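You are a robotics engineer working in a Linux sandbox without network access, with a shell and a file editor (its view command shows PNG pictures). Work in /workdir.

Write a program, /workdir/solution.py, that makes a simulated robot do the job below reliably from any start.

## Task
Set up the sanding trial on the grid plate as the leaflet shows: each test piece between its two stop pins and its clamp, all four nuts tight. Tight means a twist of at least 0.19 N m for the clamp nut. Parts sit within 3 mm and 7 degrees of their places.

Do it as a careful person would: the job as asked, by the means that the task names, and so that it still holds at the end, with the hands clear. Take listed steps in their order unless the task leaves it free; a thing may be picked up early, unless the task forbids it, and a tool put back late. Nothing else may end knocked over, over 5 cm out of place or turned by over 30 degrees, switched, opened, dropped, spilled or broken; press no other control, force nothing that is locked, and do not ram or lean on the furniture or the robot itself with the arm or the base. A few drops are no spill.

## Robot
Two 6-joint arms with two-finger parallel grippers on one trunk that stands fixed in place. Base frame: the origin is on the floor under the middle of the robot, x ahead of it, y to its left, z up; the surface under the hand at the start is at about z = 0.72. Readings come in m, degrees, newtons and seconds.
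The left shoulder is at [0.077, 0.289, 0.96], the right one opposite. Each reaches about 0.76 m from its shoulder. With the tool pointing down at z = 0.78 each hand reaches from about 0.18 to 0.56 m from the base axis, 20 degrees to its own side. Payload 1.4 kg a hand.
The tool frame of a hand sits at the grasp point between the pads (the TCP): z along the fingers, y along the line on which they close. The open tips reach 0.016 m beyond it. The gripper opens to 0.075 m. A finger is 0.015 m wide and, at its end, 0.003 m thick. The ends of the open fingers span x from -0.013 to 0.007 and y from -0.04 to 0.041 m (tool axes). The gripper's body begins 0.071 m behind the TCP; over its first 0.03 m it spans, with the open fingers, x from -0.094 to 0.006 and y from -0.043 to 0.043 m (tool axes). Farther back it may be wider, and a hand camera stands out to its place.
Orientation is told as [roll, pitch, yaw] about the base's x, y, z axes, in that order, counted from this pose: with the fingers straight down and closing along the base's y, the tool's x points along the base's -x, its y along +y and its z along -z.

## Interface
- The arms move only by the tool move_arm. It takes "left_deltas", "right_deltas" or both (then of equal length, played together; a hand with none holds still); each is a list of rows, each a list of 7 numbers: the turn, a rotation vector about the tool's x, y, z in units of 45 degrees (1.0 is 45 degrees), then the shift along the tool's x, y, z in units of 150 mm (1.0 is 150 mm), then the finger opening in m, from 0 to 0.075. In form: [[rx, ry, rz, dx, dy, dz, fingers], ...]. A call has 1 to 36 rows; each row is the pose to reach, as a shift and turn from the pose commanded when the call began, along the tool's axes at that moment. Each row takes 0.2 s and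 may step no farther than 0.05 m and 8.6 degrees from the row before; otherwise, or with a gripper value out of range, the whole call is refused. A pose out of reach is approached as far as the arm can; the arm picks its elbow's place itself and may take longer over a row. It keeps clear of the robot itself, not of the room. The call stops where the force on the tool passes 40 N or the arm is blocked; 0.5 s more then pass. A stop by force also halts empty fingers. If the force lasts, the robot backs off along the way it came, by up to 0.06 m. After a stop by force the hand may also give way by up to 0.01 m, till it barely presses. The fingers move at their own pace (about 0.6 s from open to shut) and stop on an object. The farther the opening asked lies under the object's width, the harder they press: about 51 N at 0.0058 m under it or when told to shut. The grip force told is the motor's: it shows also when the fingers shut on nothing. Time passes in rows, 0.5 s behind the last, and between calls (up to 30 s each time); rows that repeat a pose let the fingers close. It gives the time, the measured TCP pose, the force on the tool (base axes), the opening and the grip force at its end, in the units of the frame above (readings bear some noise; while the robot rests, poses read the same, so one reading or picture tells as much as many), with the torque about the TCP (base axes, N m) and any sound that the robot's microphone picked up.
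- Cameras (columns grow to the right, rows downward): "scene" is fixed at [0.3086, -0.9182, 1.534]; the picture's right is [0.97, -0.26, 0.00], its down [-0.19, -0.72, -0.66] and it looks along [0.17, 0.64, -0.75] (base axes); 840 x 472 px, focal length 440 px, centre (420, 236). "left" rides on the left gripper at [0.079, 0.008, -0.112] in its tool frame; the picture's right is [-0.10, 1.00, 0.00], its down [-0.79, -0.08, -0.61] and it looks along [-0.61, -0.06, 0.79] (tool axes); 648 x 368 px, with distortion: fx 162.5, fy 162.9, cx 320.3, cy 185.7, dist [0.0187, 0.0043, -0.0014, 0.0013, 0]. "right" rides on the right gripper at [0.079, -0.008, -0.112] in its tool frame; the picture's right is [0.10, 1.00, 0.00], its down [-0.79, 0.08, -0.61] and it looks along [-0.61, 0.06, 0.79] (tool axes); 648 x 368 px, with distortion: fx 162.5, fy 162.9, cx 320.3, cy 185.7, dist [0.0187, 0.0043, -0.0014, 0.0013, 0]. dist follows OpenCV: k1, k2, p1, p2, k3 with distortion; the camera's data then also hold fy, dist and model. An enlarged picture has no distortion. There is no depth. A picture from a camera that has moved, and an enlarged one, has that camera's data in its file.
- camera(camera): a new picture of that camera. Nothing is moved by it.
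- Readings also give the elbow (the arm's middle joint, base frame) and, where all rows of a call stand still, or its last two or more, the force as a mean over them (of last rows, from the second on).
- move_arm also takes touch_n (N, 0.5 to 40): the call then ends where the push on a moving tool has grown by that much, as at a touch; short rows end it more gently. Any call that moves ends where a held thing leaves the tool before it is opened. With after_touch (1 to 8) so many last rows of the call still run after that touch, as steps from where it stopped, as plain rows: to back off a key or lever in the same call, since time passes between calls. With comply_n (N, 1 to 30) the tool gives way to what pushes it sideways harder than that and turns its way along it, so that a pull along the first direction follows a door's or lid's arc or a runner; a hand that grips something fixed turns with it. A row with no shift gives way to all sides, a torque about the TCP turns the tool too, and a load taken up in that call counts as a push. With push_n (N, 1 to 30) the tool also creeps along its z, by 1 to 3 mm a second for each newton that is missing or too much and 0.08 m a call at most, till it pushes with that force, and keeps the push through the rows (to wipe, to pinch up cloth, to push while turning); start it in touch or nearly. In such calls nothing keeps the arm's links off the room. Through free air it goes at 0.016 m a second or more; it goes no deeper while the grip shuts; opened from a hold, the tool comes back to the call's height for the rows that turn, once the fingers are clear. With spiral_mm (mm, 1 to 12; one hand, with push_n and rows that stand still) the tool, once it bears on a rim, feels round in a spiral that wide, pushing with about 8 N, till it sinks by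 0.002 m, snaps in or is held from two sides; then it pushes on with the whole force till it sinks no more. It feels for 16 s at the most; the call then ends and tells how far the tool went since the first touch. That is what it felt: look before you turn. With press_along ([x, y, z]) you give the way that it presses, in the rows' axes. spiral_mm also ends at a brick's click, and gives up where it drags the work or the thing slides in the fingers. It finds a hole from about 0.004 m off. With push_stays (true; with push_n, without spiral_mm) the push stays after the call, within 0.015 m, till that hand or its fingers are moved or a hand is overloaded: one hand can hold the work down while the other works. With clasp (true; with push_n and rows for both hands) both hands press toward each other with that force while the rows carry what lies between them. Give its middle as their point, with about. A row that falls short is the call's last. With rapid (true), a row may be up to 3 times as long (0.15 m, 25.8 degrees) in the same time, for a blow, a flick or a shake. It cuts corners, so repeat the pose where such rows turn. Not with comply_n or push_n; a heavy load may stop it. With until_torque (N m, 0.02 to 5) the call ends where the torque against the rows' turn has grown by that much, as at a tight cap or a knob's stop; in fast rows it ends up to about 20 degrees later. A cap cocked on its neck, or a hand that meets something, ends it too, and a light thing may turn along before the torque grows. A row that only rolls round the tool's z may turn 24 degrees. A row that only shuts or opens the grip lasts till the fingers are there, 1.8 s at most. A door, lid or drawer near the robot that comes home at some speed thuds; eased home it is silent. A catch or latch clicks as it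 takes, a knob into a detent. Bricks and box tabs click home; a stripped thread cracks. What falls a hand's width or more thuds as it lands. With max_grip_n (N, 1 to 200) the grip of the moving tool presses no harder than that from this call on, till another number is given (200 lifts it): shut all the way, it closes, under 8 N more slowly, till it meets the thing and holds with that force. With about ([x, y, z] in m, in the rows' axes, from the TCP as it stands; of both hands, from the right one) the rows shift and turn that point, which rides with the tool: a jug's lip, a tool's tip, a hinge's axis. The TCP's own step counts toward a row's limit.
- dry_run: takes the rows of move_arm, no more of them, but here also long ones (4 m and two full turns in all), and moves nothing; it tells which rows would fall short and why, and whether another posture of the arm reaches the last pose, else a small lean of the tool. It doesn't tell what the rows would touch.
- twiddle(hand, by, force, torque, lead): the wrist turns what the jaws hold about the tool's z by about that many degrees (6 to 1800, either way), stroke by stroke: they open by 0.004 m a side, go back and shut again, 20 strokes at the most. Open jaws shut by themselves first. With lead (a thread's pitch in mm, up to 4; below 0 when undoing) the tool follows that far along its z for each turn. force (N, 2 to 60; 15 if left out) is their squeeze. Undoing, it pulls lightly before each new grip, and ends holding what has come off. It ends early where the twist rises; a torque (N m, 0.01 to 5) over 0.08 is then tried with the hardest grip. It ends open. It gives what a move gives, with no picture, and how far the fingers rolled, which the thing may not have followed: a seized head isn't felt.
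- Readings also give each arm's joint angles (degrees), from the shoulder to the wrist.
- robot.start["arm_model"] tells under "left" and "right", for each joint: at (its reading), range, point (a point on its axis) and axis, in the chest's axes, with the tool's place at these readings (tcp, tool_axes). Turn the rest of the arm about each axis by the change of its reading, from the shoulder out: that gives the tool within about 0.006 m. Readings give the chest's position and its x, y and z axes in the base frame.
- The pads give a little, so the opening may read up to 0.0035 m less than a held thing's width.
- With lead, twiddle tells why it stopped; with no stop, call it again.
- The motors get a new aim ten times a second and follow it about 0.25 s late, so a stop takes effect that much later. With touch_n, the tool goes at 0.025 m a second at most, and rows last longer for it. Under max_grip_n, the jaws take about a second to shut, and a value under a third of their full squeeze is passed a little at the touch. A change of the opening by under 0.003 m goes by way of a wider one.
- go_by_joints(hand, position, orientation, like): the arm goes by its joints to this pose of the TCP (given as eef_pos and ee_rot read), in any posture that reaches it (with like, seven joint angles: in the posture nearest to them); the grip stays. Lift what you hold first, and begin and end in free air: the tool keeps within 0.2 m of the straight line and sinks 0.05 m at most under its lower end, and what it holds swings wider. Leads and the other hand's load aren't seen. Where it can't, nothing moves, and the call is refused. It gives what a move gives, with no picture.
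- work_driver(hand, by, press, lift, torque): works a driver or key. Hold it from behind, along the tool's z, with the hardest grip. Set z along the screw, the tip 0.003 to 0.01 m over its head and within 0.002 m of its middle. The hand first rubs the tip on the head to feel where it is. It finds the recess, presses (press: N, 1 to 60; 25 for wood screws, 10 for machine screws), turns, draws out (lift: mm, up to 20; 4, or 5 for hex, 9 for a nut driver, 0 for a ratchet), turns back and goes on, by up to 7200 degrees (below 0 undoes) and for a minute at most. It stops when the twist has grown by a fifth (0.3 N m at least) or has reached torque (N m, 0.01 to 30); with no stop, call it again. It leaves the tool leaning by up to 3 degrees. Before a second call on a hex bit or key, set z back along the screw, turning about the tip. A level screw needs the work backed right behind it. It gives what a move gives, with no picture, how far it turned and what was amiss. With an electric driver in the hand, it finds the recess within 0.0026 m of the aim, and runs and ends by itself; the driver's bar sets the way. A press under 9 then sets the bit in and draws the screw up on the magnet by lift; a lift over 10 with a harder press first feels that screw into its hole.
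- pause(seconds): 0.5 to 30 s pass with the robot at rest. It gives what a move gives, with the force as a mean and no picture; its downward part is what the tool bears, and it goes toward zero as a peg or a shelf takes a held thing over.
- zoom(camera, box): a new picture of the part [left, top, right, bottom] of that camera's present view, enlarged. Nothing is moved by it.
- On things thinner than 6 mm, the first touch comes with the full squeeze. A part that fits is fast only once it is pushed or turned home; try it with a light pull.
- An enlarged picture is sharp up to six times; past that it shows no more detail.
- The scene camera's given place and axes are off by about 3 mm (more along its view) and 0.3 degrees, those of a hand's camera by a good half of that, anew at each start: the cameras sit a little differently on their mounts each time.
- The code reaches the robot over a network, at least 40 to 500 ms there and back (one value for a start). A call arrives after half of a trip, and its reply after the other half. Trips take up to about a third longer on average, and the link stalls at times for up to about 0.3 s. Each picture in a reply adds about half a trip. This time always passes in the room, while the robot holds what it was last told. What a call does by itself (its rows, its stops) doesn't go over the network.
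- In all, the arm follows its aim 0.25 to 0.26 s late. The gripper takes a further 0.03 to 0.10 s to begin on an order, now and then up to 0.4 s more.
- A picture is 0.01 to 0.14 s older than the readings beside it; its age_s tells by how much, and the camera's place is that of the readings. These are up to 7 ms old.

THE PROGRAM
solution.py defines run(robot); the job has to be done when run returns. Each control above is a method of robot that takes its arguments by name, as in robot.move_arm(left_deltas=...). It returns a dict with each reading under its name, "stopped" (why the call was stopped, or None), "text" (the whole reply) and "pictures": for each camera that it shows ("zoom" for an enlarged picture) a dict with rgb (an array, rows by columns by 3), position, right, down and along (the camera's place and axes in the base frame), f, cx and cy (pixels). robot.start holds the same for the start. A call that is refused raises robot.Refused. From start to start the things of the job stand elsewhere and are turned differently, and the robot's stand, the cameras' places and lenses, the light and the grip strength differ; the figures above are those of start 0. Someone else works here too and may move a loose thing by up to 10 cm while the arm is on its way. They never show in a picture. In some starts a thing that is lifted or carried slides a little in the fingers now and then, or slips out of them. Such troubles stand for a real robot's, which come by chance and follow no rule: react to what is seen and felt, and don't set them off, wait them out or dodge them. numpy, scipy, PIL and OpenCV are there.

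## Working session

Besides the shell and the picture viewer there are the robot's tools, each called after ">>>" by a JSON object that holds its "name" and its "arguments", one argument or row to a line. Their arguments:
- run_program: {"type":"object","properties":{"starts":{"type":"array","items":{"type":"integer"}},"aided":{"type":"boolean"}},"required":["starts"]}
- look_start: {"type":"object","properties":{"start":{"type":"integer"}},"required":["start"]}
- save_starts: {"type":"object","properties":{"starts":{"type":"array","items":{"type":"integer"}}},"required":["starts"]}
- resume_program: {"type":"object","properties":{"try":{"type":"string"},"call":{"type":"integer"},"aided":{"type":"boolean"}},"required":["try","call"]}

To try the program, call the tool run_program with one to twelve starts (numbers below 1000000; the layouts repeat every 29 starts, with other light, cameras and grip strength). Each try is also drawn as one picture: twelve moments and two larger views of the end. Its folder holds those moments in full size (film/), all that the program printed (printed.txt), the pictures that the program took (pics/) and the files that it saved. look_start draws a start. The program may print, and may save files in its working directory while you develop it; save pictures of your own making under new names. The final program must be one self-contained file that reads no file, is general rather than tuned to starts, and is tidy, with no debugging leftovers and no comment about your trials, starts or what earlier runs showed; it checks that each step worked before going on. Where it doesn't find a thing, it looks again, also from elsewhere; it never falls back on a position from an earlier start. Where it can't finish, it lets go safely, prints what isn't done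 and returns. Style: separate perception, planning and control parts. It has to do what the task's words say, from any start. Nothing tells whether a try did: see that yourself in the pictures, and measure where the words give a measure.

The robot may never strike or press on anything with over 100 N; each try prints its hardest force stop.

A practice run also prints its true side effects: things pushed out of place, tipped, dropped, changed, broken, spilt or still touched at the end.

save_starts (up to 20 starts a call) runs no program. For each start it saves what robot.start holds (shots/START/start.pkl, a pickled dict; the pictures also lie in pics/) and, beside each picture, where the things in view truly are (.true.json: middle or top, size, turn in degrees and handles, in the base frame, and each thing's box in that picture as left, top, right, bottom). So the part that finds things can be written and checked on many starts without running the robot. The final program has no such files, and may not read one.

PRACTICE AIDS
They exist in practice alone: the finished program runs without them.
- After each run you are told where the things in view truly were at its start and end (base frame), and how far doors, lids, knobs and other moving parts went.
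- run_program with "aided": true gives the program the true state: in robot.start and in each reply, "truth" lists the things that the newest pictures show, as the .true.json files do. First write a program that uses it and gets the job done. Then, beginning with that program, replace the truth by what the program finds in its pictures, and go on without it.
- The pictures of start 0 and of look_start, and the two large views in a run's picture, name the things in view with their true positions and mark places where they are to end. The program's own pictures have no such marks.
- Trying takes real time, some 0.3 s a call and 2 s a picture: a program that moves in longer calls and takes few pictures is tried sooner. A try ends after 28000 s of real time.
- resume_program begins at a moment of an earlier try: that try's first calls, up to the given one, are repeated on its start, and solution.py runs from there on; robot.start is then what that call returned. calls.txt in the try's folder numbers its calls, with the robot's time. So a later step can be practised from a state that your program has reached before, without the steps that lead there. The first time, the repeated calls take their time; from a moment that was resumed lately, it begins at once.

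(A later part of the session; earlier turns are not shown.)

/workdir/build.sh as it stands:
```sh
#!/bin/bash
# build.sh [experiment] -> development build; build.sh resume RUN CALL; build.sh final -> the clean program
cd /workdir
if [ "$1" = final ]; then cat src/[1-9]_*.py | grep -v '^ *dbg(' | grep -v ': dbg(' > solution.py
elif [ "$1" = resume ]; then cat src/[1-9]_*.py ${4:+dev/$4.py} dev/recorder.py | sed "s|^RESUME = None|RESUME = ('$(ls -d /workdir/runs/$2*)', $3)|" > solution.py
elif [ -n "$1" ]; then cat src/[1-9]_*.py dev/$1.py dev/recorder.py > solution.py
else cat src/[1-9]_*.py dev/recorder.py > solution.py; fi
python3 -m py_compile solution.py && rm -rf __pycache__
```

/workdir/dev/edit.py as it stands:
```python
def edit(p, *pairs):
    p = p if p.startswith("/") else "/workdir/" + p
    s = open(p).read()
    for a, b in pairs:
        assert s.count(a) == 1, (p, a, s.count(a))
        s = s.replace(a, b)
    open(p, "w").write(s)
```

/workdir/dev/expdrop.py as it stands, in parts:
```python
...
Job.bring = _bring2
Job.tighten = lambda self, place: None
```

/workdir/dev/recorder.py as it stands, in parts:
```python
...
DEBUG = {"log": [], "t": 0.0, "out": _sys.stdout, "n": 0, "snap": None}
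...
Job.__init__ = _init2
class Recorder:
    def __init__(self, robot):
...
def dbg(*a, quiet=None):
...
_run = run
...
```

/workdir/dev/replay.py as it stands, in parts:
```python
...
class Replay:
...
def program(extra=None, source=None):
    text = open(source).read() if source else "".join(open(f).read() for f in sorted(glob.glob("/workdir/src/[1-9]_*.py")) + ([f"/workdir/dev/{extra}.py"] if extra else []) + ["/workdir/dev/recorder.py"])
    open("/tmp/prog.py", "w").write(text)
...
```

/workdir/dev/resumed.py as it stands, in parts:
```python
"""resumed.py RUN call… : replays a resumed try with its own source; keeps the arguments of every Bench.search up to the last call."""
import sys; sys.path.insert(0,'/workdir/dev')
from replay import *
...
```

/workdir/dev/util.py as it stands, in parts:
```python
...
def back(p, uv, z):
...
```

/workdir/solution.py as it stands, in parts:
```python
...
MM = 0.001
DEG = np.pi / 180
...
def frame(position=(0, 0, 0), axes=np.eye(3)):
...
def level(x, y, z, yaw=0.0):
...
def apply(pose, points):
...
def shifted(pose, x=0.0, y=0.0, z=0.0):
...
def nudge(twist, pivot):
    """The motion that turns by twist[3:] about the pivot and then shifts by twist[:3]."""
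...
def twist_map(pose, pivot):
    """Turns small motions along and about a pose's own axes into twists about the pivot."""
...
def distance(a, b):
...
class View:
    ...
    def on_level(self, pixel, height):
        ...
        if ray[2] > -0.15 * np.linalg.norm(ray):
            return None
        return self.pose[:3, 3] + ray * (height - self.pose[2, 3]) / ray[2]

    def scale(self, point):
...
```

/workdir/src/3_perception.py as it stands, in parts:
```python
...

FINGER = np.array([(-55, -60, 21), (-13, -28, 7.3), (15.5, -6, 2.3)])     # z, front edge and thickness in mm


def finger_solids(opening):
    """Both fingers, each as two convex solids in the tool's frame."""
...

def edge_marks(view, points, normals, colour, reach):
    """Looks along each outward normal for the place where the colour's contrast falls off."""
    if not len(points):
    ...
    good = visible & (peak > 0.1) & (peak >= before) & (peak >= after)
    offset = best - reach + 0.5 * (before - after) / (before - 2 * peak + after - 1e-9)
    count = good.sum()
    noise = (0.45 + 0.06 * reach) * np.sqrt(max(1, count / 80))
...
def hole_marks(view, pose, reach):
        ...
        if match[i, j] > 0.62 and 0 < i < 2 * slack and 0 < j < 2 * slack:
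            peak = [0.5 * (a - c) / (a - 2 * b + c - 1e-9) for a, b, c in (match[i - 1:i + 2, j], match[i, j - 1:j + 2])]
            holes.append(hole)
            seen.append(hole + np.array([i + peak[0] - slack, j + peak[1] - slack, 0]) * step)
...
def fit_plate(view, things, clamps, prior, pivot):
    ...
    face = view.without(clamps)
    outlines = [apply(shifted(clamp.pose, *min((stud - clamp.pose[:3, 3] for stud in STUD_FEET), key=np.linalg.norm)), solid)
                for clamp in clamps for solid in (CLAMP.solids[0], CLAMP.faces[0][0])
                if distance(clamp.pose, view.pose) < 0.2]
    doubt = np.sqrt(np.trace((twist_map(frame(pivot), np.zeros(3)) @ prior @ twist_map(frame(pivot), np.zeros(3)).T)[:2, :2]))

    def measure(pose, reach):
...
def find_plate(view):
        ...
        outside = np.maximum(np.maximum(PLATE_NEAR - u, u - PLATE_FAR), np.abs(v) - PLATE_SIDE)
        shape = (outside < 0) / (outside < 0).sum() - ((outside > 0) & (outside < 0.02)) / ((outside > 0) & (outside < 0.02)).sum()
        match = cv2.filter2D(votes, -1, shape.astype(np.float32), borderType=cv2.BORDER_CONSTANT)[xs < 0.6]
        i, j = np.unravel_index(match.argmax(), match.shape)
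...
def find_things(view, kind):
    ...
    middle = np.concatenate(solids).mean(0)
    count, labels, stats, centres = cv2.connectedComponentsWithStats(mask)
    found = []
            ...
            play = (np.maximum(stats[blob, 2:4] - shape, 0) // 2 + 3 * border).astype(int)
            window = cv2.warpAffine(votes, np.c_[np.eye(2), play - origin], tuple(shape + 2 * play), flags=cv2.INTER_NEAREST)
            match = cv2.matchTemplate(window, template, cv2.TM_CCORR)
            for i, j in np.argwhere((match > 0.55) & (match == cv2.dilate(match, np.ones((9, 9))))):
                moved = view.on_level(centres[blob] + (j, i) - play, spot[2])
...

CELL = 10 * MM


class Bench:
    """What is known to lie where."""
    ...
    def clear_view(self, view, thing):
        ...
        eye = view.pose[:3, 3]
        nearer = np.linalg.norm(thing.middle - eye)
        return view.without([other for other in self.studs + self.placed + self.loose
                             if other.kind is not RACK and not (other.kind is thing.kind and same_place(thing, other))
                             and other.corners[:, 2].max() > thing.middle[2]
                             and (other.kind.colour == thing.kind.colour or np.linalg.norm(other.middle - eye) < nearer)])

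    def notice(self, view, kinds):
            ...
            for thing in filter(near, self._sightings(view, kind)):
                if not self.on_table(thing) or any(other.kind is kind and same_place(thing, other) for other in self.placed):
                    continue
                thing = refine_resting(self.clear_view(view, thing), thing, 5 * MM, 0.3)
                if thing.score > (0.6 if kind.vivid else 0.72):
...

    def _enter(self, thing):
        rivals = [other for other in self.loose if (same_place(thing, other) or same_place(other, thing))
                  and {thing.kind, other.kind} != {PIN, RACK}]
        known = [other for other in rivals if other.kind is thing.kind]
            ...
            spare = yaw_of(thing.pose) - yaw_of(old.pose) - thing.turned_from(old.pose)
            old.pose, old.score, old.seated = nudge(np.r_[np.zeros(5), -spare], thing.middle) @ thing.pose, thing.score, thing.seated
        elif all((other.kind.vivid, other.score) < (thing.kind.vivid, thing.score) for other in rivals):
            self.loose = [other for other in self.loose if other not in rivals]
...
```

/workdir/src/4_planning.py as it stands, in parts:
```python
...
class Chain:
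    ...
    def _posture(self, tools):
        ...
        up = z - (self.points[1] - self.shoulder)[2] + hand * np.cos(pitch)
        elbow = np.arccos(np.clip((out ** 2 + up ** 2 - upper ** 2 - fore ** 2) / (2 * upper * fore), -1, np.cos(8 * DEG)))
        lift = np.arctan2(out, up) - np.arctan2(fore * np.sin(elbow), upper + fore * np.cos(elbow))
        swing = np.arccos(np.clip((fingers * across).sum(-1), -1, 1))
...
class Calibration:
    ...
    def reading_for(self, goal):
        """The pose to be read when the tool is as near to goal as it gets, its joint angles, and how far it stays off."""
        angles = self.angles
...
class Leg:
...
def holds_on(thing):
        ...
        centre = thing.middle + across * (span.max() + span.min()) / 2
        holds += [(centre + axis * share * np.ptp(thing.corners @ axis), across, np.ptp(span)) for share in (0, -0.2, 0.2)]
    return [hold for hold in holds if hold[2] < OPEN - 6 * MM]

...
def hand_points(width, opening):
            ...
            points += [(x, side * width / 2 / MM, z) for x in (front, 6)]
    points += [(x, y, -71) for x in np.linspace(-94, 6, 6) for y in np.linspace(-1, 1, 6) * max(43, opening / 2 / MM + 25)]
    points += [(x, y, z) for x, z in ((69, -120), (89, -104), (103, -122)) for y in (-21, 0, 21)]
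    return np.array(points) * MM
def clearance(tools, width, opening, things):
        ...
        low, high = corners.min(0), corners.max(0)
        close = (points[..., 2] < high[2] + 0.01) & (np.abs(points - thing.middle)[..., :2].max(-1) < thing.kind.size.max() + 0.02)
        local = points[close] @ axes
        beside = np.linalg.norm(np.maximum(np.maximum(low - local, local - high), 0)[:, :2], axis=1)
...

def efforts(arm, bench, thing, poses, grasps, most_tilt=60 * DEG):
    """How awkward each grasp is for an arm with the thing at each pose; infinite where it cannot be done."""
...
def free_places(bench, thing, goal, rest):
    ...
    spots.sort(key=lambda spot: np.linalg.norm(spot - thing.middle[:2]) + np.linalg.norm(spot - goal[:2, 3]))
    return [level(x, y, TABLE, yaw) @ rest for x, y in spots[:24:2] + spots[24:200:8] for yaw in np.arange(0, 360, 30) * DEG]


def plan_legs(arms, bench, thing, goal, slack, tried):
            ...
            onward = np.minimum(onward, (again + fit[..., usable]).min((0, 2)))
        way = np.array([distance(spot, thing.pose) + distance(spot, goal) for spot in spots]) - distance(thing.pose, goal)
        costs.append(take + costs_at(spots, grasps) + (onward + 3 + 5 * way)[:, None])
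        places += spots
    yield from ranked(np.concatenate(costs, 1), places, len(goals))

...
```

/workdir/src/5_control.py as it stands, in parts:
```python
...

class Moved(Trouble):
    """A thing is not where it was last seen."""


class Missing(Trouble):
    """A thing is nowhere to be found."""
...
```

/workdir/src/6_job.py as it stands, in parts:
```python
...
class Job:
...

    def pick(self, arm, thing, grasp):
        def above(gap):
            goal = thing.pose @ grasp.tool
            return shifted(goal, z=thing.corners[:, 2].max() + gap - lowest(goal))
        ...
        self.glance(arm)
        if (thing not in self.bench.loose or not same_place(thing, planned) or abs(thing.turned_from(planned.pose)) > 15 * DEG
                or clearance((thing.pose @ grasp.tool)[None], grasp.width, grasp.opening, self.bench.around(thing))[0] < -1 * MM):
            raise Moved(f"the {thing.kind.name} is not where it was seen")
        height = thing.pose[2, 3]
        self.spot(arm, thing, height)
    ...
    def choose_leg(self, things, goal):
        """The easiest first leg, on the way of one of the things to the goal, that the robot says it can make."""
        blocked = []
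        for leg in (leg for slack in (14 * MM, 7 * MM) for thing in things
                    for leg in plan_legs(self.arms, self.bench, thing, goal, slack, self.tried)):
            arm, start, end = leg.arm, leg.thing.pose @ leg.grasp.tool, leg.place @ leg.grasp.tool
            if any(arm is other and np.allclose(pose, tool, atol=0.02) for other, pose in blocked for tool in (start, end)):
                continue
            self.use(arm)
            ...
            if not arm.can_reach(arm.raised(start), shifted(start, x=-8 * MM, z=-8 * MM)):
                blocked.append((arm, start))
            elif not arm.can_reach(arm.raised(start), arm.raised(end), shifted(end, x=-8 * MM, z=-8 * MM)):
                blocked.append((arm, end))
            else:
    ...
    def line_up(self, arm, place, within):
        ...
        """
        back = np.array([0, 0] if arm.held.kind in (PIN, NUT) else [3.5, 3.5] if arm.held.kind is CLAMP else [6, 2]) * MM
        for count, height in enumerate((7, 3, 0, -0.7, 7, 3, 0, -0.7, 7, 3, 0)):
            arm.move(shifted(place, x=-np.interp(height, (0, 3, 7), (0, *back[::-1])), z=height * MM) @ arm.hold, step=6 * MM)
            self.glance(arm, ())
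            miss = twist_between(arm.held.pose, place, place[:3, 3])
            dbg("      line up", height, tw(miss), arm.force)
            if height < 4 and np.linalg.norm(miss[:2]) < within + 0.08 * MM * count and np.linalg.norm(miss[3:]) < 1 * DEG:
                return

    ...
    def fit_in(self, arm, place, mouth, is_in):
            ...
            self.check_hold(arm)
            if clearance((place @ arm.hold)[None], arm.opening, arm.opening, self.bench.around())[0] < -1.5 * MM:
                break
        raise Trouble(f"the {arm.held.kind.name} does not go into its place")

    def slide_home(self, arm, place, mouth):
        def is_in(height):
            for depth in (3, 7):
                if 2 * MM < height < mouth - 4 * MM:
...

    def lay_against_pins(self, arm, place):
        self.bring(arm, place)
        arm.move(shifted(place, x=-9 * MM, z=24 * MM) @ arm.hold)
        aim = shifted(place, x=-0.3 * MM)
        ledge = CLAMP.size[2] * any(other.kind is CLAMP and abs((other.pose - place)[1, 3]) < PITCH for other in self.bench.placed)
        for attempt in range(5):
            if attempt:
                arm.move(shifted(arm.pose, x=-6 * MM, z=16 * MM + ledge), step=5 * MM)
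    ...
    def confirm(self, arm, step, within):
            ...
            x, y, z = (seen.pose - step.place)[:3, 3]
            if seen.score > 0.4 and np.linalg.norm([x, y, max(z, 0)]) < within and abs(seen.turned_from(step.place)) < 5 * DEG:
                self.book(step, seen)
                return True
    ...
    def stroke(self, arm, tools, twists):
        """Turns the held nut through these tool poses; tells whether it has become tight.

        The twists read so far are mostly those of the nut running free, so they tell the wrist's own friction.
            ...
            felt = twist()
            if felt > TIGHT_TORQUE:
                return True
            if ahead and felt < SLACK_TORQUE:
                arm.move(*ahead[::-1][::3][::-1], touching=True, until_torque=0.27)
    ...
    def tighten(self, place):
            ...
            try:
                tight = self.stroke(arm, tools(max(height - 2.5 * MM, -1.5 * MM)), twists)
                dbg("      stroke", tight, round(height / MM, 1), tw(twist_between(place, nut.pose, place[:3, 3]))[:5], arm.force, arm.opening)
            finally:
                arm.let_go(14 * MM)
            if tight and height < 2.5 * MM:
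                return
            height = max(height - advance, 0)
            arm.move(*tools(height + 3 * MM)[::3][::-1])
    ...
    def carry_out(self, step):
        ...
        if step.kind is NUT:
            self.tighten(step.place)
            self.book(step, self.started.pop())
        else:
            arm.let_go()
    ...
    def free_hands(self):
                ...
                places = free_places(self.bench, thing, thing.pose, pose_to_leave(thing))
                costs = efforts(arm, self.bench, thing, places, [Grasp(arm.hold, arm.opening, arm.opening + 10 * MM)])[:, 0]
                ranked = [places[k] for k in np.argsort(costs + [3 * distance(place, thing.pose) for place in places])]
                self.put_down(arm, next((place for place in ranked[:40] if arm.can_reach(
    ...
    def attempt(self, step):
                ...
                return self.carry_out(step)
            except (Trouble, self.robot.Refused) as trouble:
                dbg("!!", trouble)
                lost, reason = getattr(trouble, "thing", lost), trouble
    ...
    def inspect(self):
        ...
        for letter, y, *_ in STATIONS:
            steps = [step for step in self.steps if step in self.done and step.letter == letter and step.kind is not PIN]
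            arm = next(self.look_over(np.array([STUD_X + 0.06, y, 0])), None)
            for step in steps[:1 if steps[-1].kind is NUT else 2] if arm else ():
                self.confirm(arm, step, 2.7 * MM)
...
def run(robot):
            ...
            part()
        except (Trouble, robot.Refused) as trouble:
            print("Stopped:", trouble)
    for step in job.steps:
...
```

```bash
cd /workdir && rm -rf src_bak_038 && cp -r src src_bak_038 && cat > /tmp/e.py <<'EOF'
import sys; sys.path.insert(0,'/workdir/dev')
from edit import edit
edit('/workdir/src/3_perception.py',
("""}


FINGER = np""", """}
FINGER = np"""),
("""def edge_marks(view, points, normals, colour, reach):
""", """def peak_offset(before, peak, after):
    \"\"\"Where a parabola through three neighbouring values has its top, counted from the middle one.\"\"\"
    return 0.5 * (before - after) / (before - 2 * peak + after - 1e-9)


def edge_marks(view, points, normals, colour, reach):
"""),
("""    offset = best - reach + 0.5 * (before - after) / (before - 2 * peak + after - 1e-9)
""", """    offset = best - reach + peak_offset(before, peak, after)
"""),
("""            peak = [0.5 * (a - c) / (a - 2 * b + c - 1e-9) for a, b, c in (match[i - 1:i + 2, j], match[i, j - 1:j + 2])]
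""", """            peak = peak_offset(*match[i - 1:i + 2, j]), peak_offset(*match[i, j - 1:j + 2])
"""),
("""    outlines = [apply(shifted(clamp.pose, *min((stud - clamp.pose[:3, 3] for stud in STUD_FEET), key=np.linalg.norm)), solid)
                for clamp in clamps for solid in (CLAMP.solids[0], CLAMP.faces[0][0])
                if distance(clamp.pose, view.pose) < 0.2]
    doubt = np.sqrt(np.trace((twist_map(frame(pivot), np.zeros(3)) @ prior @ twist_map(frame(pivot), np.zeros(3)).T)[:2, :2]))
""", """    on_studs = [shifted(clamp.pose, *min(STUD_FEET - clamp.pose[:3, 3], key=np.linalg.norm))
                for clamp in clamps if distance(clamp.pose, view.pose) < 0.2]
    outlines = [apply(pose, solid) for pose in on_studs for solid in (CLAMP.solids[0], CLAMP.faces[0][0])]
    sideways = twist_map(frame(pivot), np.zeros(3))[:2]
    doubt = np.sqrt(np.trace(sideways @ prior @ sideways.T))
"""),
("""        shape = (outside < 0) / (outside < 0).sum() - ((outside > 0) & (outside < 0.02)) / ((outside > 0) & (outside < 0.02)).sum()
""", """        inner, ring = outside < 0, (outside > 0) & (outside < 0.02)
        shape = inner / inner.sum() - ring / ring.sum()
"""),
("count, labels, stats, centres", "count, _, stats, centres"),
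("""            window = cv2.warpAffine(votes, np.c_[np.eye(2), play - origin], tuple(shape + 2 * play), flags=cv2.INTER_NEAREST)
""", """            window = cv2.warpAffine(votes, np.c_[np.eye(2), play - origin], tuple(shape + 2 * play),
                                    flags=cv2.INTER_NEAREST)
"""),
("""        nearer = np.linalg.norm(thing.middle - eye)
        return view.without([other for other in self.studs + self.placed + self.loose
                             if other.kind is not RACK and not (other.kind is thing.kind and same_place(thing, other))
                             and other.corners[:, 2].max() > thing.middle[2]
                             and (other.kind.colour == thing.kind.colour or np.linalg.norm(other.middle - eye) < nearer)])
""", """
        def disturbs(other):
            if other.kind is RACK or other.kind is thing.kind and same_place(thing, other):
                return False
            nearer = np.linalg.norm(other.middle - eye) < np.linalg.norm(thing.middle - eye)
            return other.corners[:, 2].max() > thing.middle[2] and (nearer or other.kind.colour == thing.kind.colour)

        return view.without(filter(disturbs, self.studs + self.placed + self.loose))
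"""),
("""                if not self.on_table(thing) or any(other.kind is kind and same_place(thing, other) for other in self.placed):
                    continue
""", """                is_placed = any(other.kind is kind and same_place(thing, other) for other in self.placed)
                if is_placed or not self.on_table(thing):
                    continue
"""),
("""            old.pose, old.score, old.seated = nudge(np.r_[np.zeros(5), -spare], thing.middle) @ thing.pose, thing.score, thing.seated
""", """            old.pose = nudge(np.r_[np.zeros(5), -spare], thing.middle) @ thing.pose
            old.score, old.seated = thing.score, thing.seated
"""),
("""    def _enter(self, thing):
""", """    def _enter(self, thing):
        \"\"\"Updates the known thing in that place, or lets the sighting take the place of weaker ones.\"\"\"
"""),
("""CELL = 10 * MM


class Bench""", """class Bench"""),
("""FINGER = np.array([(-55, -60, 21), (-13, -28, 7.3), (15.5, -6, 2.3)])     # z, front edge and thickness in mm
""", """FINGER = np.array([(-55, -60, 21), (-13, -28, 7.3), (15.5, -6, 2.3)])     # z, front edge and thickness in mm
CELL = 10 * MM      # the mesh of the map of the table
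"""),
)
edit('/workdir/src/4_planning.py',
("""        elbow = np.arccos(np.clip((out ** 2 + up ** 2 - upper ** 2 - fore ** 2) / (2 * upper * fore), -1, np.cos(8 * DEG)))
""", """        stretch = (out ** 2 + up ** 2 - upper ** 2 - fore ** 2) / (2 * upper * fore)
        elbow = np.arccos(np.clip(stretch, -1, np.cos(8 * DEG)))
"""),
("The pose to be read when the tool is as near to goal as it gets, its joint angles, and how far it stays off.",
 "The pose that is read with the tool nearest to the goal, its joint angles, and how far it stays off."),
("""        holds += [(centre + axis * share * np.ptp(thing.corners @ axis), across, np.ptp(span)) for share in (0, -0.2, 0.2)]
""", """        length = np.ptp(thing.corners @ axis)
        holds += [(centre + axis * share * length, across, np.ptp(span)) for share in (0, -0.2, 0.2)]
"""),
("""    points += [(x, y, -71) for x in np.linspace(-94, 6, 6) for y in np.linspace(-1, 1, 6) * max(43, opening / 2 / MM + 25)]
""", """    half_body = max(43, opening / 2 / MM + 25)
    points += [(x, y, -71) for x in np.linspace(-94, 6, 6) for y in np.linspace(-1, 1, 6) * half_body]
"""),
("""        close = (points[..., 2] < high[2] + 0.01) & (np.abs(points - thing.middle)[..., :2].max(-1) < thing.kind.size.max() + 0.02)
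""", """        apart = np.abs(points - thing.middle)[..., :2].max(-1)
        close = (points[..., 2] < high[2] + 0.01) & (apart < thing.kind.size.max() + 0.02)
"""),
("""    return [level(x, y, TABLE, yaw) @ rest for x, y in spots[:24:2] + spots[24:200:8] for yaw in np.arange(0, 360, 30) * DEG]
""", """    return [level(x, y, TABLE, yaw * DEG) @ rest for x, y in spots[:24:2] + spots[24:200:8] for yaw in range(0, 360, 30)]
""".replace("spots[:24:2] + spots[24:200:8] for yaw", "spots[:24:2] + spots[24:200:8]\n            for yaw")),
("""        way = np.array([distance(spot, thing.pose) + distance(spot, goal) for spot in spots]) - distance(thing.pose, goal)
        costs.append(take + costs_at(spots, grasps) + (onward + 3 + 5 * way)[:, None])
""", """        way = np.array([distance(spot, thing.pose) + distance(spot, goal) for spot in spots])
        detour = way - distance(thing.pose, goal)
        costs.append(take + costs_at(spots, grasps) + (onward + 3 + 5 * detour)[:, None])
"""),
("""def efforts(arm""", """def has_room(tool, width, opening, things, overlap):
    return clearance(tool[None], width, opening, things)[0] >= -overlap


def efforts(arm"""),
)
edit('/workdir/src/5_control.py',
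('''class Moved(Trouble):
    """A thing is not where it was last seen."""


''', ''),
)
edit('/workdir/src/6_job.py',
("""        if (thing not in self.bench.loose or not same_place(thing, planned) or abs(thing.turned_from(planned.pose)) > 15 * DEG
                or clearance((thing.pose @ grasp.tool)[None], grasp.width, grasp.opening, self.bench.around(thing))[0] < -1 * MM):
            raise Moved(f"the {thing.kind.name} is not where it was seen")
""", """        if not (thing in self.bench.loose and same_place(thing, planned)
                and abs(thing.turned_from(planned.pose)) < 15 * DEG
                and has_room(thing.pose @ grasp.tool, grasp.width, grasp.opening, self.bench.around(thing), 1 * MM)):
            raise Trouble(f"the {thing.kind.name} is not where it was seen")
"""),
("""    def pick(self, arm, thing, grasp):
        def above""", """    def pick(self, arm, thing, grasp):
        \"\"\"Comes down on a thing by sight, takes it and lifts it.\"\"\"
        def above"""),
("""            if any(arm is other and np.allclose(pose, tool, atol=0.02) for other, pose in blocked for tool in (start, end)):
""", """            if any(np.allclose(pose, tool, atol=0.02) for pose in blocked[arm] for tool in (start, end)):
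"""),
("        blocked = []\n", "        blocked = {arm: [] for arm in self.arms}\n"),
("blocked.append((arm, start))", "blocked[arm].append(start)"),
("blocked.append((arm, end))", "blocked[arm].append(end)"),
("""        back = np.array([0, 0] if arm.held.kind in (PIN, NUT) else [3.5, 3.5] if arm.held.kind is CLAMP else [6, 2]) * MM
        for count, height in enumerate((7, 3, 0, -0.7, 7, 3, 0, -0.7, 7, 3, 0)):
            arm.move(shifted(place, x=-np.interp(height, (0, 3, 7), (0, *back[::-1])), z=height * MM) @ arm.hold, step=6 * MM)
""", """        behind = {PIN: {}, NUT: {}, CLAMP: {7: 3.5, 3: 3.5}}.get(arm.held.kind, {7: 6, 3: 2})     # by height, in mm
        for count, height in enumerate((7, 3, 0, -0.7, 7, 3, 0, -0.7, 7, 3, 0)):
            arm.move(shifted(place, x=-behind.get(height, 0) * MM, z=height * MM) @ arm.hold, step=6 * MM)
"""),
("""            if height < 4 and np.linalg.norm(miss[:2]) < within + 0.08 * MM * count and np.linalg.norm(miss[3:]) < 1 * DEG:
""", """            centred = np.linalg.norm(miss[:2]) < within + 0.08 * MM * count
            if height < 4 and centred and np.linalg.norm(miss[3:]) < 1 * DEG:
"""),
("""            if clearance((place @ arm.hold)[None], arm.opening, arm.opening, self.bench.around())[0] < -1.5 * MM:
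""", """            if not has_room(place @ arm.hold, arm.opening, arm.opening, self.bench.around(), 1.5 * MM):
"""),
("""    def slide_home(self, arm, place, mouth):
""", """    def slide_home(self, arm, place, mouth):
        \"\"\"Pushes a pin down its hole, or a clamp down its stud.\"\"\"
"""),
("""    def lay_against_pins(self, arm, place):
""", """    def lay_against_pins(self, arm, place):
        \"\"\"Lays the held test piece down just behind its stop pins and eases it up to them.\"\"\"
"""),
("""        ledge = CLAMP.size[2] * any(other.kind is CLAMP and abs((other.pose - place)[1, 3]) < PITCH for other in self.bench.placed)
""", """        ledge = CLAMP.size[2] * any(other.kind is CLAMP and abs((other.pose - place)[1, 3]) < PITCH
                                    for other in self.bench.placed)
"""),
("""            if seen.score > 0.4 and np.linalg.norm([x, y, max(z, 0)]) < within and abs(seen.turned_from(step.place)) < 5 * DEG:
""", """            square = abs(seen.turned_from(step.place)) < 5 * DEG
            if seen.score > 0.4 and square and np.linalg.norm([x, y, max(z, 0)]) < within:
"""),
("""                costs = efforts(arm, self.bench, thing, places, [Grasp(arm.hold, arm.opening, arm.opening + 10 * MM)])[:, 0]
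""", """                grasp = Grasp(arm.hold, arm.opening, arm.opening + 10 * MM)
                costs = efforts(arm, self.bench, thing, places, [grasp])[:, 0]
"""),
("""            steps = [step for step in self.steps if step in self.done and step.letter == letter and step.kind is not PIN]
""", """            steps = [step for step in self.steps
                     if step in self.done and step.letter == letter and step.kind is not PIN]
"""),
)
EOF
python3 /tmp/e.py && ./build.sh final && awk 'length > 120' solution.py; grep -n "\.force" solution.py; wc -l solution.py
```

```text
1343:        self.force, self.torque = np.array(reply[side + "_force"]), np.array(reply[side + "_wrist_torque"])
2092 solution.py
```

```bash
cd /workdir && cat > /tmp/e.py <<'EOF'
import sys; sys.path.insert(0,'/workdir/dev')
from edit import edit
edit('/workdir/src/5_control.py',
("""        self.force, self.torque = np.array(reply[side + "_force"]), np.array(reply[side + "_wrist_torque"])
""", """        self.torque = np.array(reply[side + "_wrist_torque"])
"""))
edit('/workdir/dev/recorder.py',
("""class Recorder:""", """_note0 = Arm._note
def _note2(self, reply):
    self.force = np.array(reply[self.side + "_force"]); return _note0(self, reply)
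Arm._note = _note2
class Recorder:"""))
edit('/workdir/src/6_job.py',
("""Turns the held nut through these tool poses; tells whether it has become tight.
""", """Turns the held nut through these tool poses; returns its twist if it has become tight, else None.
"""),
("""            if felt > TIGHT_TORQUE:
                return True
""", """            if felt > TIGHT_TORQUE:
                return felt
"""),
("""                twist()
        return False
""", """                twist()
        return None
"""),
("""stroke by stroke, until it is down and tight.\"\"\"""", """stroke by stroke, until it is down and tight; returns its twist.\"\"\""""),
("tight = self.stroke(arm, tools(max", "twist = self.stroke(arm, tools(max"),
('dbg("      stroke", tight,', 'dbg("      stroke", twist,'),
("""            if tight and height < 2.5 * MM:
                return
""", """            if twist and height < 2.5 * MM:
                return twist
"""),
("""            self.tighten(step.place)
            self.book(step, self.started.pop())
""", """            twist = self.tighten(step.place)
            self.book(step, self.started.pop())
            print(f"The nut at {step.letter} is tightened to {twist:.2f} N m")
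"""),
("""            except (Trouble, self.robot.Refused) as trouble:
                dbg("!!", trouble)""", """            except (Trouble, self.robot.Refused, np.linalg.LinAlgError, cv2.error) as trouble:
                dbg("!!", trouble)"""),
("""        except (Trouble, robot.Refused) as trouble:
            print("Stopped:", trouble)""", """        except Exception as trouble:    # whatever has gone wrong, the hands still let go and withdraw
            dbg(_tb.format_exc())
            print("Stopped:", trouble)"""),
)
edit('/workdir/dev/expdrop.py', ("Job.tighten = lambda self, place: None", "Job.tighten = lambda self, place: 0.0"))
EOF
python3 /tmp/e.py && ./build.sh final && awk 'length > 120' solution.py
cat > dev/same.py <<'EOF'
"""same.py SRC RUN [stop]: replays a record with a source folder and prints a checksum of what it sends."""
import sys; sys.path.insert(0,'/workdir/dev')
from replay import *
import io, contextlib
src, folder = sys.argv[1], sorted(glob.glob("/workdir/runs/" + sys.argv[2] + "*"))[0]
p = f"/tmp/same_{os.path.basename(src)}.py"
open(p, "w").write("".join(open(f).read() for f in sorted(glob.glob(src + "/[1-9]_*.py")) + ["/workdir/dev/recorder.py"]))
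m = program(source=p); m.DEBUG["out"] = open("/dev/null", "w"); sent = []
class R(Replay):
    def __getattr__(self, name):
        f = Replay.__getattr__(self, name)
        def call(**kw):
            sent.append((name, sum(float(np.abs(np.asarray(v, float)).sum()) for k, v in kw.items() if k != "camera"))); return f(**kw)
        return call
try: m._run(R(folder, m.DEBUG, stop=int(sys.argv[3]) if len(sys.argv) > 3 else None))
except End as e: print(e)
print(len(sent), round(sum(s for _, s in sent), 6))
EOF
(python3 dev/same.py /workdir/src 035_start8 & sleep 1; python3 dev/same.py /workdir/src_bak_038 035_start8; wait)
```

```text
call 427: recorded dry_run, now move_arm
427 76454.827207
call 427: recorded dry_run, now move_arm
427 76454.827207
```

```bash
cd /workdir && ./build.sh && rm -rf src_bak_039 && cp -r src src_bak_039
```

```text
(no output)
```

>>> {"name": "run_program", "arguments": {
  "starts": [15,16,17,18,31,33,35,36]
}}

```text
start 15: the program ran to its end; ended at 1595 s after 1085 calls; force stops 0; side effects: none; picture: runs/039_start15/film.png
truly, at the start (base frame, m): beech test piece middle [0.361, -0.003, 0.734], turned -77.0 degrees; stop pin middle [0.565, -0.5, 0.743], turned -91.0 degrees; stop pin middle [0.564, -0.54, 0.743], turned -91.0 degrees; side clamp middle [0.263, -0.5, 0.725], turned -5.0 degrees; primed test piece middle [0.322, 0.114, 0.734], turned -108.0 degrees; stop pin middle [0.563, -0.58, 0.743], turned -91.0 degrees; stop pin middle [0.562, -0.62, 0.743], turned -91.0 degrees; side clamp middle [0.3, -0.572, 0.725], turned -175.0 degrees; brass test piece middle [0.585, 0.032, 0.734], turned -112.0 degrees; stop pin middle [0.605, -0.501, 0.743], turned -91.0 degrees; stop pin middle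 [0.604, -0.541, 0.743], turned -91.0 degrees; side clamp middle [0.352, -0.501, 0.725], turned -97.0 degrees; lacquered test piece middle [0.493, 0.034, 0.734], turned -122.0 degrees; stop pin middle [0.603, -0.581, 0.743], turned -91.0 degrees; stop pin middle [0.602, -0.621, 0.743], turned -91.0 degrees; side clamp middle [0.437, -0.569, 0.725], turned -103.0 degrees
truly, at the end (base frame, m): beech test piece middle [0.44, -0.106, 0.75], turned -90.0 degrees; stop pin middle [0.512, -0.09, 0.738], turned -45.0 degrees; stop pin middle [0.512, -0.122, 0.738], turned -45.0 degrees; side clamp middle [0.347, -0.106, 0.741], turned -91.0 degrees; primed test piece middle [0.424, -0.202, 0.75], turned -90.0 degrees; stop pin middle [0.48, -0.218, 0.738], turned -45.0 degrees; stop pin middle [0.416, -0.314, 0.738], turned -59.0 degrees; side clamp middle [0.348, -0.298, 0.741], turned -92.0 degrees; brass test piece middle [0.391, -0.298, 0.75], turned -90.0 degrees; stop pin middle [0.48, -0.186, 0.738], turned -59.0 degrees; stop pin middle [0.416, -0.282, 0.738], turned -58.0 degrees; side clamp middle [0.348, -0.202, 0.741], turned -91.0 degrees; lacquered test piece middle [0.407, -0.394, 0.75], turned 90.0 degrees; stop pin middle [0.448, -0.378, 0.738], turned -75.0 degrees; stop pin middle [0.448, -0.41, 0.738], turned -60.0 degrees; side clamp middle [0.348, -0.394, 0.741], turned -91.0 degrees
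The nut at A is tightened to 0.39 N m
The nut at B is tightened to 0.47 N m
The nut at C is tightened to 0.35 N m
The nut at D is tightened to 0.39 N m

start 16: the program ran to its end; ended at 1675 s after 1059 calls; force stops 0; side effects: none; picture: runs/039_start16/film.png
truly, at the start (base frame, m): beech test piece middle [0.3, -0.02, 0.734], turned -85.0 degrees; stop pin middle [0.616, -0.465, 0.743], turned -92.0 degrees; stop pin middle [0.615, -0.505, 0.743], turned -92.0 degrees; side clamp middle [0.265, -0.518, 0.725], turned -99.0 degrees; primed test piece middle [0.32, 0.136, 0.734], turned -165.0 degrees; stop pin middle [0.614, -0.545, 0.743], turned -92.0 degrees; stop pin middle [0.613, -0.585, 0.743], turned -92.0 degrees; side clamp middle [0.265, -0.592, 0.725], turned -108.0 degrees; brass test piece middle [0.566, -0.028, 0.734], turned 95.0 degrees; stop pin middle [0.656, -0.466, 0.743], turned -92.0 degrees; stop pin middle [0.655, -0.506, 0.743], turned -92.0 degrees; side clamp middle [0.434, -0.497, 0.725], turned -87.0 degrees; lacquered test piece middle [0.566, 0.063, 0.734], turned 103.0 degrees; stop pin middle [0.654, -0.546, 0.743], turned -92.0 degrees; stop pin middle [0.653, -0.586, 0.743], turned -92.0 degrees; side clamp middle [0.341, -0.564, 0.725], turned -121.0 degrees
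truly, at the end (base frame, m): beech test piece middle [0.44, -0.106, 0.75], turned -90.0 degrees; stop pin middle [0.512, -0.09, 0.738], turned -45.0 degrees; stop pin middle [0.512, -0.122, 0.738], turned -45.0 degrees; side clamp middle [0.348, -0.107, 0.741], turned -91.0 degrees; primed test piece middle [0.424, -0.202, 0.75], turned 90.0 degrees; stop pin middle [0.48, -0.218, 0.738], turned -60.0 degrees; stop pin middle [0.416, -0.315, 0.738], turned -75.0 degrees; side clamp middle [0.347, -0.203, 0.741], turned -91.0 degrees; brass test piece middle [0.391, -0.298, 0.75], turned 90.0 degrees; stop pin middle [0.48, -0.186, 0.738], turned -60.0 degrees; stop pin middle [0.416, -0.282, 0.738], turned -60.0 degrees; side clamp middle [0.347, -0.394, 0.741], turned -91.0 degrees; lacquered test piece middle [0.408, -0.395, 0.75], turned 90.0 degrees; stop pin middle [0.448, -0.379, 0.738], turned -75.0 degrees; stop pin middle [0.448, -0.411, 0.738], turned -75.0 degrees; side clamp middle [0.348, -0.298, 0.741], turned -91.0 degrees
The nut at A is tightened to 0.35 N m
The nut at B is tightened to 0.46 N m
The nut at C is tightened to 0.42 N m
The nut at D is tightened to 0.39 N m

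start 17: the program ran to its end; ended at 1910 s after 1335 calls; force stops 0; side effects: none; picture: runs/039_start17/film.png
truly, at the start (base frame, m): beech test piece middle [0.279, 0.102, 0.734], turned -94.0 degrees; stop pin middle [0.514, -0.407, 0.743], turned -101.0 degrees; stop pin middle [0.507, -0.446, 0.743], turned -101.0 degrees; side clamp middle [0.202, -0.432, 0.725], turned -88.0 degrees; primed test piece middle [0.313, 0.252, 0.734], turned -106.0 degrees; stop pin middle [0.499, -0.485, 0.743], turned -101.0 degrees; stop pin middle [0.491, -0.525, 0.743], turned -101.0 degrees; side clamp middle [0.225, -0.514, 0.725], turned -79.0 degrees; brass test piece middle [0.516, 0.083, 0.734], turned 25.0 degrees; stop pin middle [0.554, -0.415, 0.743], turned -101.0 degrees; stop pin middle [0.546, -0.454, 0.743], turned -101.0 degrees; side clamp middle [0.315, -0.414, 0.725], turned 52.0 degrees; lacquered test piece middle [0.421, 0.134, 0.734], turned 20.0 degrees; stop pin middle [0.538, -0.493, 0.743], turned -101.0 degrees; stop pin middle [0.53, -0.532, 0.743], turned -101.0 degrees; side clamp middle [0.416, -0.44, 0.725], turned 43.0 degrees
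truly, at the end (base frame, m): beech test piece middle [0.39, -0.005, 0.75], turned -90.0 degrees; side clamp middle [0.297, -0.006, 0.741], turned -91.0 degrees; primed test piece middle [0.374, -0.101, 0.75], turned -90.0 degrees; stop pin middle [0.366, -0.182, 0.738], turned -60.0 degrees; side clamp middle [0.297, -0.198, 0.741], turned -91.0 degrees; brass test piece middle [0.34, -0.198, 0.75], turned 90.0 degrees; stop pin middle [0.43, -0.118, 0.738], turned -75.0 degrees; stop pin middle [0.366, -0.214, 0.738], turned -75.0 degrees; side clamp middle [0.298, -0.102, 0.741], turned -91.0 degrees; lacquered test piece middle [0.358, -0.294, 0.75], turned 90.0 degrees; stop pin middle [0.398, -0.279, 0.738], turned -75.0 degrees; stop pin middle [0.398, -0.31, 0.738], turned -75.0 degrees; side clamp middle [0.297, -0.295, 0.741], turned -91.0 degrees; clamp nut middle [0.288, -0.294, 0.754], turned 61.0 degrees; clamp nut middle [0.288, -0.006, 0.754], turned 82.0 degrees; clamp nut middle [0.288, -0.198, 0.754], turned 64.0 degrees
The nut at A is tightened to 0.49 N m
The nut at B is tightened to 0.39 N m
The nut at C is tightened to 0.42 N m
The nut at D is tightened to 0.57 N m

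start 18: the program ran to its end; ended at 1620 s after 1126 calls; force stops 0; side effects: none; picture: runs/039_start18/film.png
truly, at the start (base frame, m): beech test piece middle [0.272, 0.078, 0.734], turned -93.0 degrees; stop pin middle [0.536, -0.369, 0.743], turned -108.0 degrees; stop pin middle [0.524, -0.407, 0.743], turned -108.0 degrees; side clamp middle [0.206, -0.402, 0.725], turned -121.0 degrees; primed test piece middle [0.254, 0.195, 0.734], turned -78.0 degrees; stop pin middle [0.511, -0.445, 0.743], turned -108.0 degrees; stop pin middle [0.499, -0.483, 0.743], turned -108.0 degrees; side clamp middle [0.254, -0.533, 0.725], turned -75.0 degrees; brass test piece middle [0.588, -0.042, 0.734], turned -85.0 degrees; stop pin middle [0.574, -0.382, 0.743], turned -108.0 degrees; stop pin middle [0.562, -0.42, 0.743], turned -108.0 degrees; side clamp middle [0.371, -0.436, 0.725], turned 131.0 degrees; lacquered test piece middle [0.421, 0.182, 0.734], turned -120.0 degrees; stop pin middle [0.549, -0.458, 0.743], turned -108.0 degrees; stop pin middle [0.537, -0.496, 0.743], turned -108.0 degrees; side clamp middle [0.419, -0.52, 0.725], turned -117.0 degrees
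truly, at the end (base frame, m): beech test piece middle [0.39, -0.057, 0.75], turned -89.0 degrees; stop pin middle [0.462, -0.04, 0.738], turned -90.0 degrees; side clamp middle [0.297, -0.056, 0.741], turned -90.0 degrees; primed test piece middle [0.374, -0.152, 0.75], turned 90.0 degrees; stop pin middle [0.43, -0.168, 0.738], turned -90.0 degrees; side clamp middle [0.297, -0.248, 0.741], turned -91.0 degrees; brass test piece middle [0.341, -0.249, 0.75], turned -90.0 degrees; stop pin middle [0.366, -0.264, 0.738], turned -90.0 degrees; stop pin middle [0.366, -0.232, 0.738], turned -75.0 degrees; side clamp middle [0.298, -0.152, 0.741], turned -90.0 degrees; lacquered test piece middle [0.357, -0.342, 0.75], turned 90.0 degrees; stop pin middle [0.398, -0.328, 0.738], turned -102.0 degrees; stop pin middle [0.398, -0.36, 0.738], turned -90.0 degrees; side clamp middle [0.298, -0.345, 0.741], turned -91.0 degrees; clamp nut middle [0.288, -0.056, 0.754], turned 103.0 degrees; clamp nut middle [0.288, -0.344, 0.754], turned 58.0 degrees
The nut at A is tightened to 0.40 N m
The nut at B is tightened to 0.38 N m
The nut at C is tightened to 0.39 N m
The nut at D is tightened to 0.35 N m

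start 31: the program ran to its end; ended at 1646 s after 1120 calls; force stops 0; side effects: none; picture: runs/039_start31/film.png
truly, at the start (base frame, m): beech test piece middle [0.343, 0.046, 0.734], turned -92.0 degrees; stop pin middle [0.604, -0.483, 0.743], turned -80.0 degrees; stop pin middle [0.61, -0.522, 0.743], turned -80.0 degrees; side clamp middle [0.296, -0.439, 0.725], turned -88.0 degrees; primed test piece middle [0.345, 0.147, 0.734], turned -88.0 degrees; stop pin middle [0.617, -0.562, 0.743], turned -80.0 degrees; stop pin middle [0.624, -0.601, 0.743], turned -80.0 degrees; side clamp middle [0.335, -0.507, 0.725], turned -107.0 degrees; brass test piece middle [0.584, 0.075, 0.734], turned 30.0 degrees; stop pin middle [0.643, -0.476, 0.743], turned -80.0 degrees; stop pin middle [0.65, -0.515, 0.743], turned -80.0 degrees; side clamp middle [0.456, -0.431, 0.725], turned -95.0 degrees; lacquered test piece middle [0.456, 0.168, 0.734], turned -89.0 degrees; stop pin middle [0.656, -0.555, 0.743], turned -80.0 degrees; stop pin middle [0.663, -0.594, 0.743], turned -80.0 degrees; side clamp middle [0.504, -0.547, 0.725], turned -89.0 degrees
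truly, at the end (base frame, m): beech test piece middle [0.49, -0.057, 0.75], turned -90.0 degrees; stop pin middle [0.562, -0.04, 0.738], turned -30.0 degrees; stop pin middle [0.562, -0.072, 0.738], turned -30.0 degrees; side clamp middle [0.398, -0.057, 0.741], turned -91.0 degrees; primed test piece middle [0.474, -0.153, 0.75], turned -90.0 degrees; stop pin middle [0.53, -0.168, 0.738], turned -45.0 degrees; stop pin middle [0.466, -0.265, 0.738], turned -46.0 degrees; side clamp middle [0.398, -0.152, 0.741], turned -91.0 degrees; brass test piece middle [0.441, -0.248, 0.75], turned 90.0 degrees; stop pin middle [0.53, -0.136, 0.738], turned -45.0 degrees; stop pin middle [0.466, -0.232, 0.738], turned -45.0 degrees; side clamp middle [0.398, -0.248, 0.741], turned -91.0 degrees; lacquered test piece middle [0.458, -0.343, 0.75], turned -90.0 degrees; stop pin middle [0.498, -0.328, 0.738], turned -61.0 degrees; stop pin middle [0.498, -0.36, 0.738], turned -61.0 degrees; side clamp middle [0.398, -0.344, 0.741], turned -91.0 degrees
The nut at A is tightened to 0.53 N m
The nut at B is tightened to 0.47 N m
The nut at C is tightened to 0.42 N m
The nut at D is tightened to 0.35 N m

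start 33: the program ran to its end; ended at 1791 s after 1079 calls; force stops 0; side effects: none; picture: runs/039_start33/film.png
truly, at the start (base frame, m): beech test piece middle [0.342, -0.045, 0.734], turned -86.0 degrees; stop pin middle [0.528, -0.591, 0.743], turned -92.0 degrees; stop pin middle [0.527, -0.631, 0.743], turned -92.0 degrees; side clamp middle [0.288, -0.537, 0.725], turned -177.0 degrees; primed test piece middle [0.296, 0.097, 0.734], turned -48.0 degrees; stop pin middle [0.525, -0.671, 0.743], turned -92.0 degrees; stop pin middle [0.524, -0.711, 0.743], turned -92.0 degrees; side clamp middle [0.287, -0.653, 0.725], turned -80.0 degrees; brass test piece middle [0.652, -0.071, 0.734], turned -75.0 degrees; stop pin middle [0.568, -0.593, 0.743], turned -92.0 degrees; stop pin middle [0.567, -0.633, 0.743], turned -92.0 degrees; side clamp middle [0.387, -0.554, 0.725], turned -83.0 degrees; lacquered test piece middle [0.528, 0.037, 0.734], turned -153.0 degrees; stop pin middle [0.565, -0.673, 0.743], turned -92.0 degrees; stop pin middle [0.564, -0.713, 0.743], turned -92.0 degrees; side clamp middle [0.368, -0.661, 0.725], turned -76.0 degrees
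truly, at the end (base frame, m): beech test piece middle [0.44, -0.155, 0.75], turned -90.0 degrees; stop pin middle [0.512, -0.14, 0.738], turned -45.0 degrees; stop pin middle [0.512, -0.172, 0.738], turned -45.0 degrees; side clamp middle [0.348, -0.156, 0.741], turned -90.0 degrees; primed test piece middle [0.423, -0.251, 0.75], turned -90.0 degrees; stop pin middle [0.48, -0.268, 0.738], turned -45.0 degrees; stop pin middle [0.416, -0.364, 0.738], turned -45.0 degrees; side clamp middle [0.348, -0.348, 0.741], turned -91.0 degrees; brass test piece middle [0.392, -0.348, 0.75], turned -90.0 degrees; stop pin middle [0.48, -0.236, 0.738], turned -60.0 degrees; stop pin middle [0.416, -0.332, 0.738], turned -60.0 degrees; side clamp middle [0.347, -0.252, 0.741], turned -91.0 degrees; lacquered test piece middle [0.408, -0.443, 0.75], turned 90.0 degrees; stop pin middle [0.448, -0.428, 0.738], turned -75.0 degrees; stop pin middle [0.448, -0.46, 0.738], turned -45.0 degrees; side clamp middle [0.347, -0.444, 0.741], turned -91.0 degrees
The nut at A is tightened to 0.56 N m
The nut at B is tightened to 0.35 N m
The nut at C is tightened to 0.39 N m
The nut at D is tightened to 0.38 N m

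start 35: the program ran to its end; ended at 1683 s after 1089 calls; force stops 0; side effects: none; picture: runs/039_start35/film.png
truly, at the start (base frame, m): beech test piece middle [0.313, 0.003, 0.734], turned -86.0 degrees; stop pin middle [0.563, -0.511, 0.743], turned -109.0 degrees; stop pin middle [0.55, -0.549, 0.743], turned -109.0 degrees; side clamp middle [0.251, -0.414, 0.725], turned -82.0 degrees; primed test piece middle [0.322, 0.133, 0.734], turned -126.0 degrees; stop pin middle [0.538, -0.586, 0.743], turned -109.0 degrees; stop pin middle [0.525, -0.624, 0.743], turned -109.0 degrees; side clamp middle [0.29, -0.545, 0.725], turned -72.0 degrees; brass test piece middle [0.468, 0.02, 0.734], turned -84.0 degrees; stop pin middle [0.601, -0.523, 0.743], turned -109.0 degrees; stop pin middle [0.588, -0.561, 0.743], turned -109.0 degrees; side clamp middle [0.333, -0.478, 0.725], turned -91.0 degrees; lacquered test piece middle [0.533, 0.114, 0.734], turned -71.0 degrees; stop pin middle [0.576, -0.599, 0.743], turned -109.0 degrees; stop pin middle [0.563, -0.637, 0.743], turned -109.0 degrees; side clamp middle [0.363, -0.574, 0.725], turned -104.0 degrees
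truly, at the end (base frame, m): beech test piece middle [0.439, -0.106, 0.75], turned -90.0 degrees; stop pin middle [0.512, -0.09, 0.738], turned -61.0 degrees; stop pin middle [0.512, -0.123, 0.738], turned -60.0 degrees; side clamp middle [0.347, -0.107, 0.741], turned -91.0 degrees; primed test piece middle [0.424, -0.201, 0.75], turned 90.0 degrees; stop pin middle [0.48, -0.186, 0.738], turned -60.0 degrees; stop pin middle [0.416, -0.282, 0.738], turned -75.0 degrees; side clamp middle [0.347, -0.298, 0.741], turned -91.0 degrees; brass test piece middle [0.39, -0.297, 0.75], turned -91.0 degrees; stop pin middle [0.48, -0.218, 0.738], turned -75.0 degrees; stop pin middle [0.416, -0.314, 0.738], turned -90.0 degrees; side clamp middle [0.348, -0.202, 0.741], turned -92.0 degrees; lacquered test piece middle [0.408, -0.394, 0.75], turned -90.0 degrees; stop pin middle [0.448, -0.378, 0.738], turned -89.0 degrees; stop pin middle [0.448, -0.41, 0.738], turned -75.0 degrees; side clamp middle [0.348, -0.395, 0.741], turned -92.0 degrees
The nut at A is tightened to 0.39 N m
The nut at B is tightened to 0.43 N m
The nut at C is tightened to 0.40 N m
The nut at D is tightened to 0.39 N m

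start 36: the program ran to its end; ended at 1677 s after 1130 calls; force stops 0; side effects: none; picture: runs/039_start36/film.png
truly, at the start (base frame, m): beech test piece middle [0.27, 0.135, 0.734], turned -95.0 degrees; stop pin middle [0.509, -0.352, 0.743], turned -78.0 degrees; stop pin middle [0.518, -0.391, 0.743], turned -78.0 degrees; side clamp middle [0.212, -0.371, 0.725], turned -113.0 degrees; primed test piece middle [0.327, 0.277, 0.734], turned -77.0 degrees; stop pin middle [0.526, -0.43, 0.743], turned -78.0 degrees; stop pin middle [0.534, -0.469, 0.743], turned -78.0 degrees; side clamp middle [0.213, -0.475, 0.725], turned -74.0 degrees; brass test piece middle [0.428, 0.157, 0.734], turned -105.0 degrees; stop pin middle [0.549, -0.344, 0.743], turned -78.0 degrees; stop pin middle [0.557, -0.383, 0.743], turned -78.0 degrees; side clamp middle [0.414, -0.33, 0.725], turned -69.0 degrees; lacquered test piece middle [0.584, 0.241, 0.734], turned -164.0 degrees; stop pin middle [0.565, -0.422, 0.743], turned -78.0 degrees; stop pin middle [0.573, -0.461, 0.743], turned -78.0 degrees; side clamp middle [0.312, -0.475, 0.725], turned -9.0 degrees
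truly, at the end (base frame, m): beech test piece middle [0.389, 0.044, 0.75], turned -90.0 degrees; side clamp middle [0.297, 0.044, 0.741], turned -91.0 degrees; primed test piece middle [0.374, -0.051, 0.75], turned -90.0 degrees; stop pin middle [0.366, -0.164, 0.738], turned -45.0 degrees; side clamp middle [0.297, -0.053, 0.741], turned -91.0 degrees; brass test piece middle [0.34, -0.149, 0.75], turned -90.0 degrees; stop pin middle [0.366, -0.132, 0.738], turned -45.0 degrees; side clamp middle [0.298, -0.244, 0.741], turned -90.0 degrees; lacquered test piece middle [0.358, -0.244, 0.75], turned 90.0 degrees; stop pin middle [0.398, -0.228, 0.738], turned -60.0 degrees; stop pin middle [0.398, -0.26, 0.738], turned -60.0 degrees; side clamp middle [0.297, -0.148, 0.741], turned -91.0 degrees; clamp nut middle [0.288, 0.044, 0.754], turned 75.0 degrees; clamp nut middle [0.288, -0.052, 0.754], turned -13.0 degrees; clamp nut middle [0.288, -0.148, 0.754], turned 89.0 degrees; clamp nut middle [0.288, -0.244, 0.754], turned 22.0 degrees
The nut at A is tightened to 0.35 N m
The nut at B is tightened to 0.43 N m
The nut at C is tightened to 0.36 N m
The nut at D is tightened to 0.35 N m
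```

```bash
cd /workdir; for r in runs/039_*; do echo "== $r"; grep -E '!!|>>|REFUSED|Trace' $r/dbg.txt | grep -v 'torque grew' | grep -v dry_run | cut -c1-170; done; cat dev/sum.sh
```

```text
== runs/039_start15
== runs/039_start16
== runs/039_start17
#469 513s !! inspection primed test piece B
#481 534s !! inspection brass test piece C
#707 784s !! the clamp slipped out of the fingers
#727 818s         >> move_arm ['stopped in row 9 (right hand): the held thing left the tool; the commanded pose is now the measured one']
#728 820s !! the clamp slipped out of the fingers
== runs/039_start18
== runs/039_start31
== runs/039_start33
== runs/039_start35
#580 657s !! the nut does not lie as it seemed to
== runs/039_start36
#!/bin/bash
# sum.sh RUN [pattern] : the main events of tries
for d in /workdir/runs/$1*; do echo "== $d"; grep -E "${2:-STEP|!!|Trace|Error|REFUSED|>>}" $d/dbg.txt | sed 's/  */ /g' | cut -c1-${3:-150}; done
```

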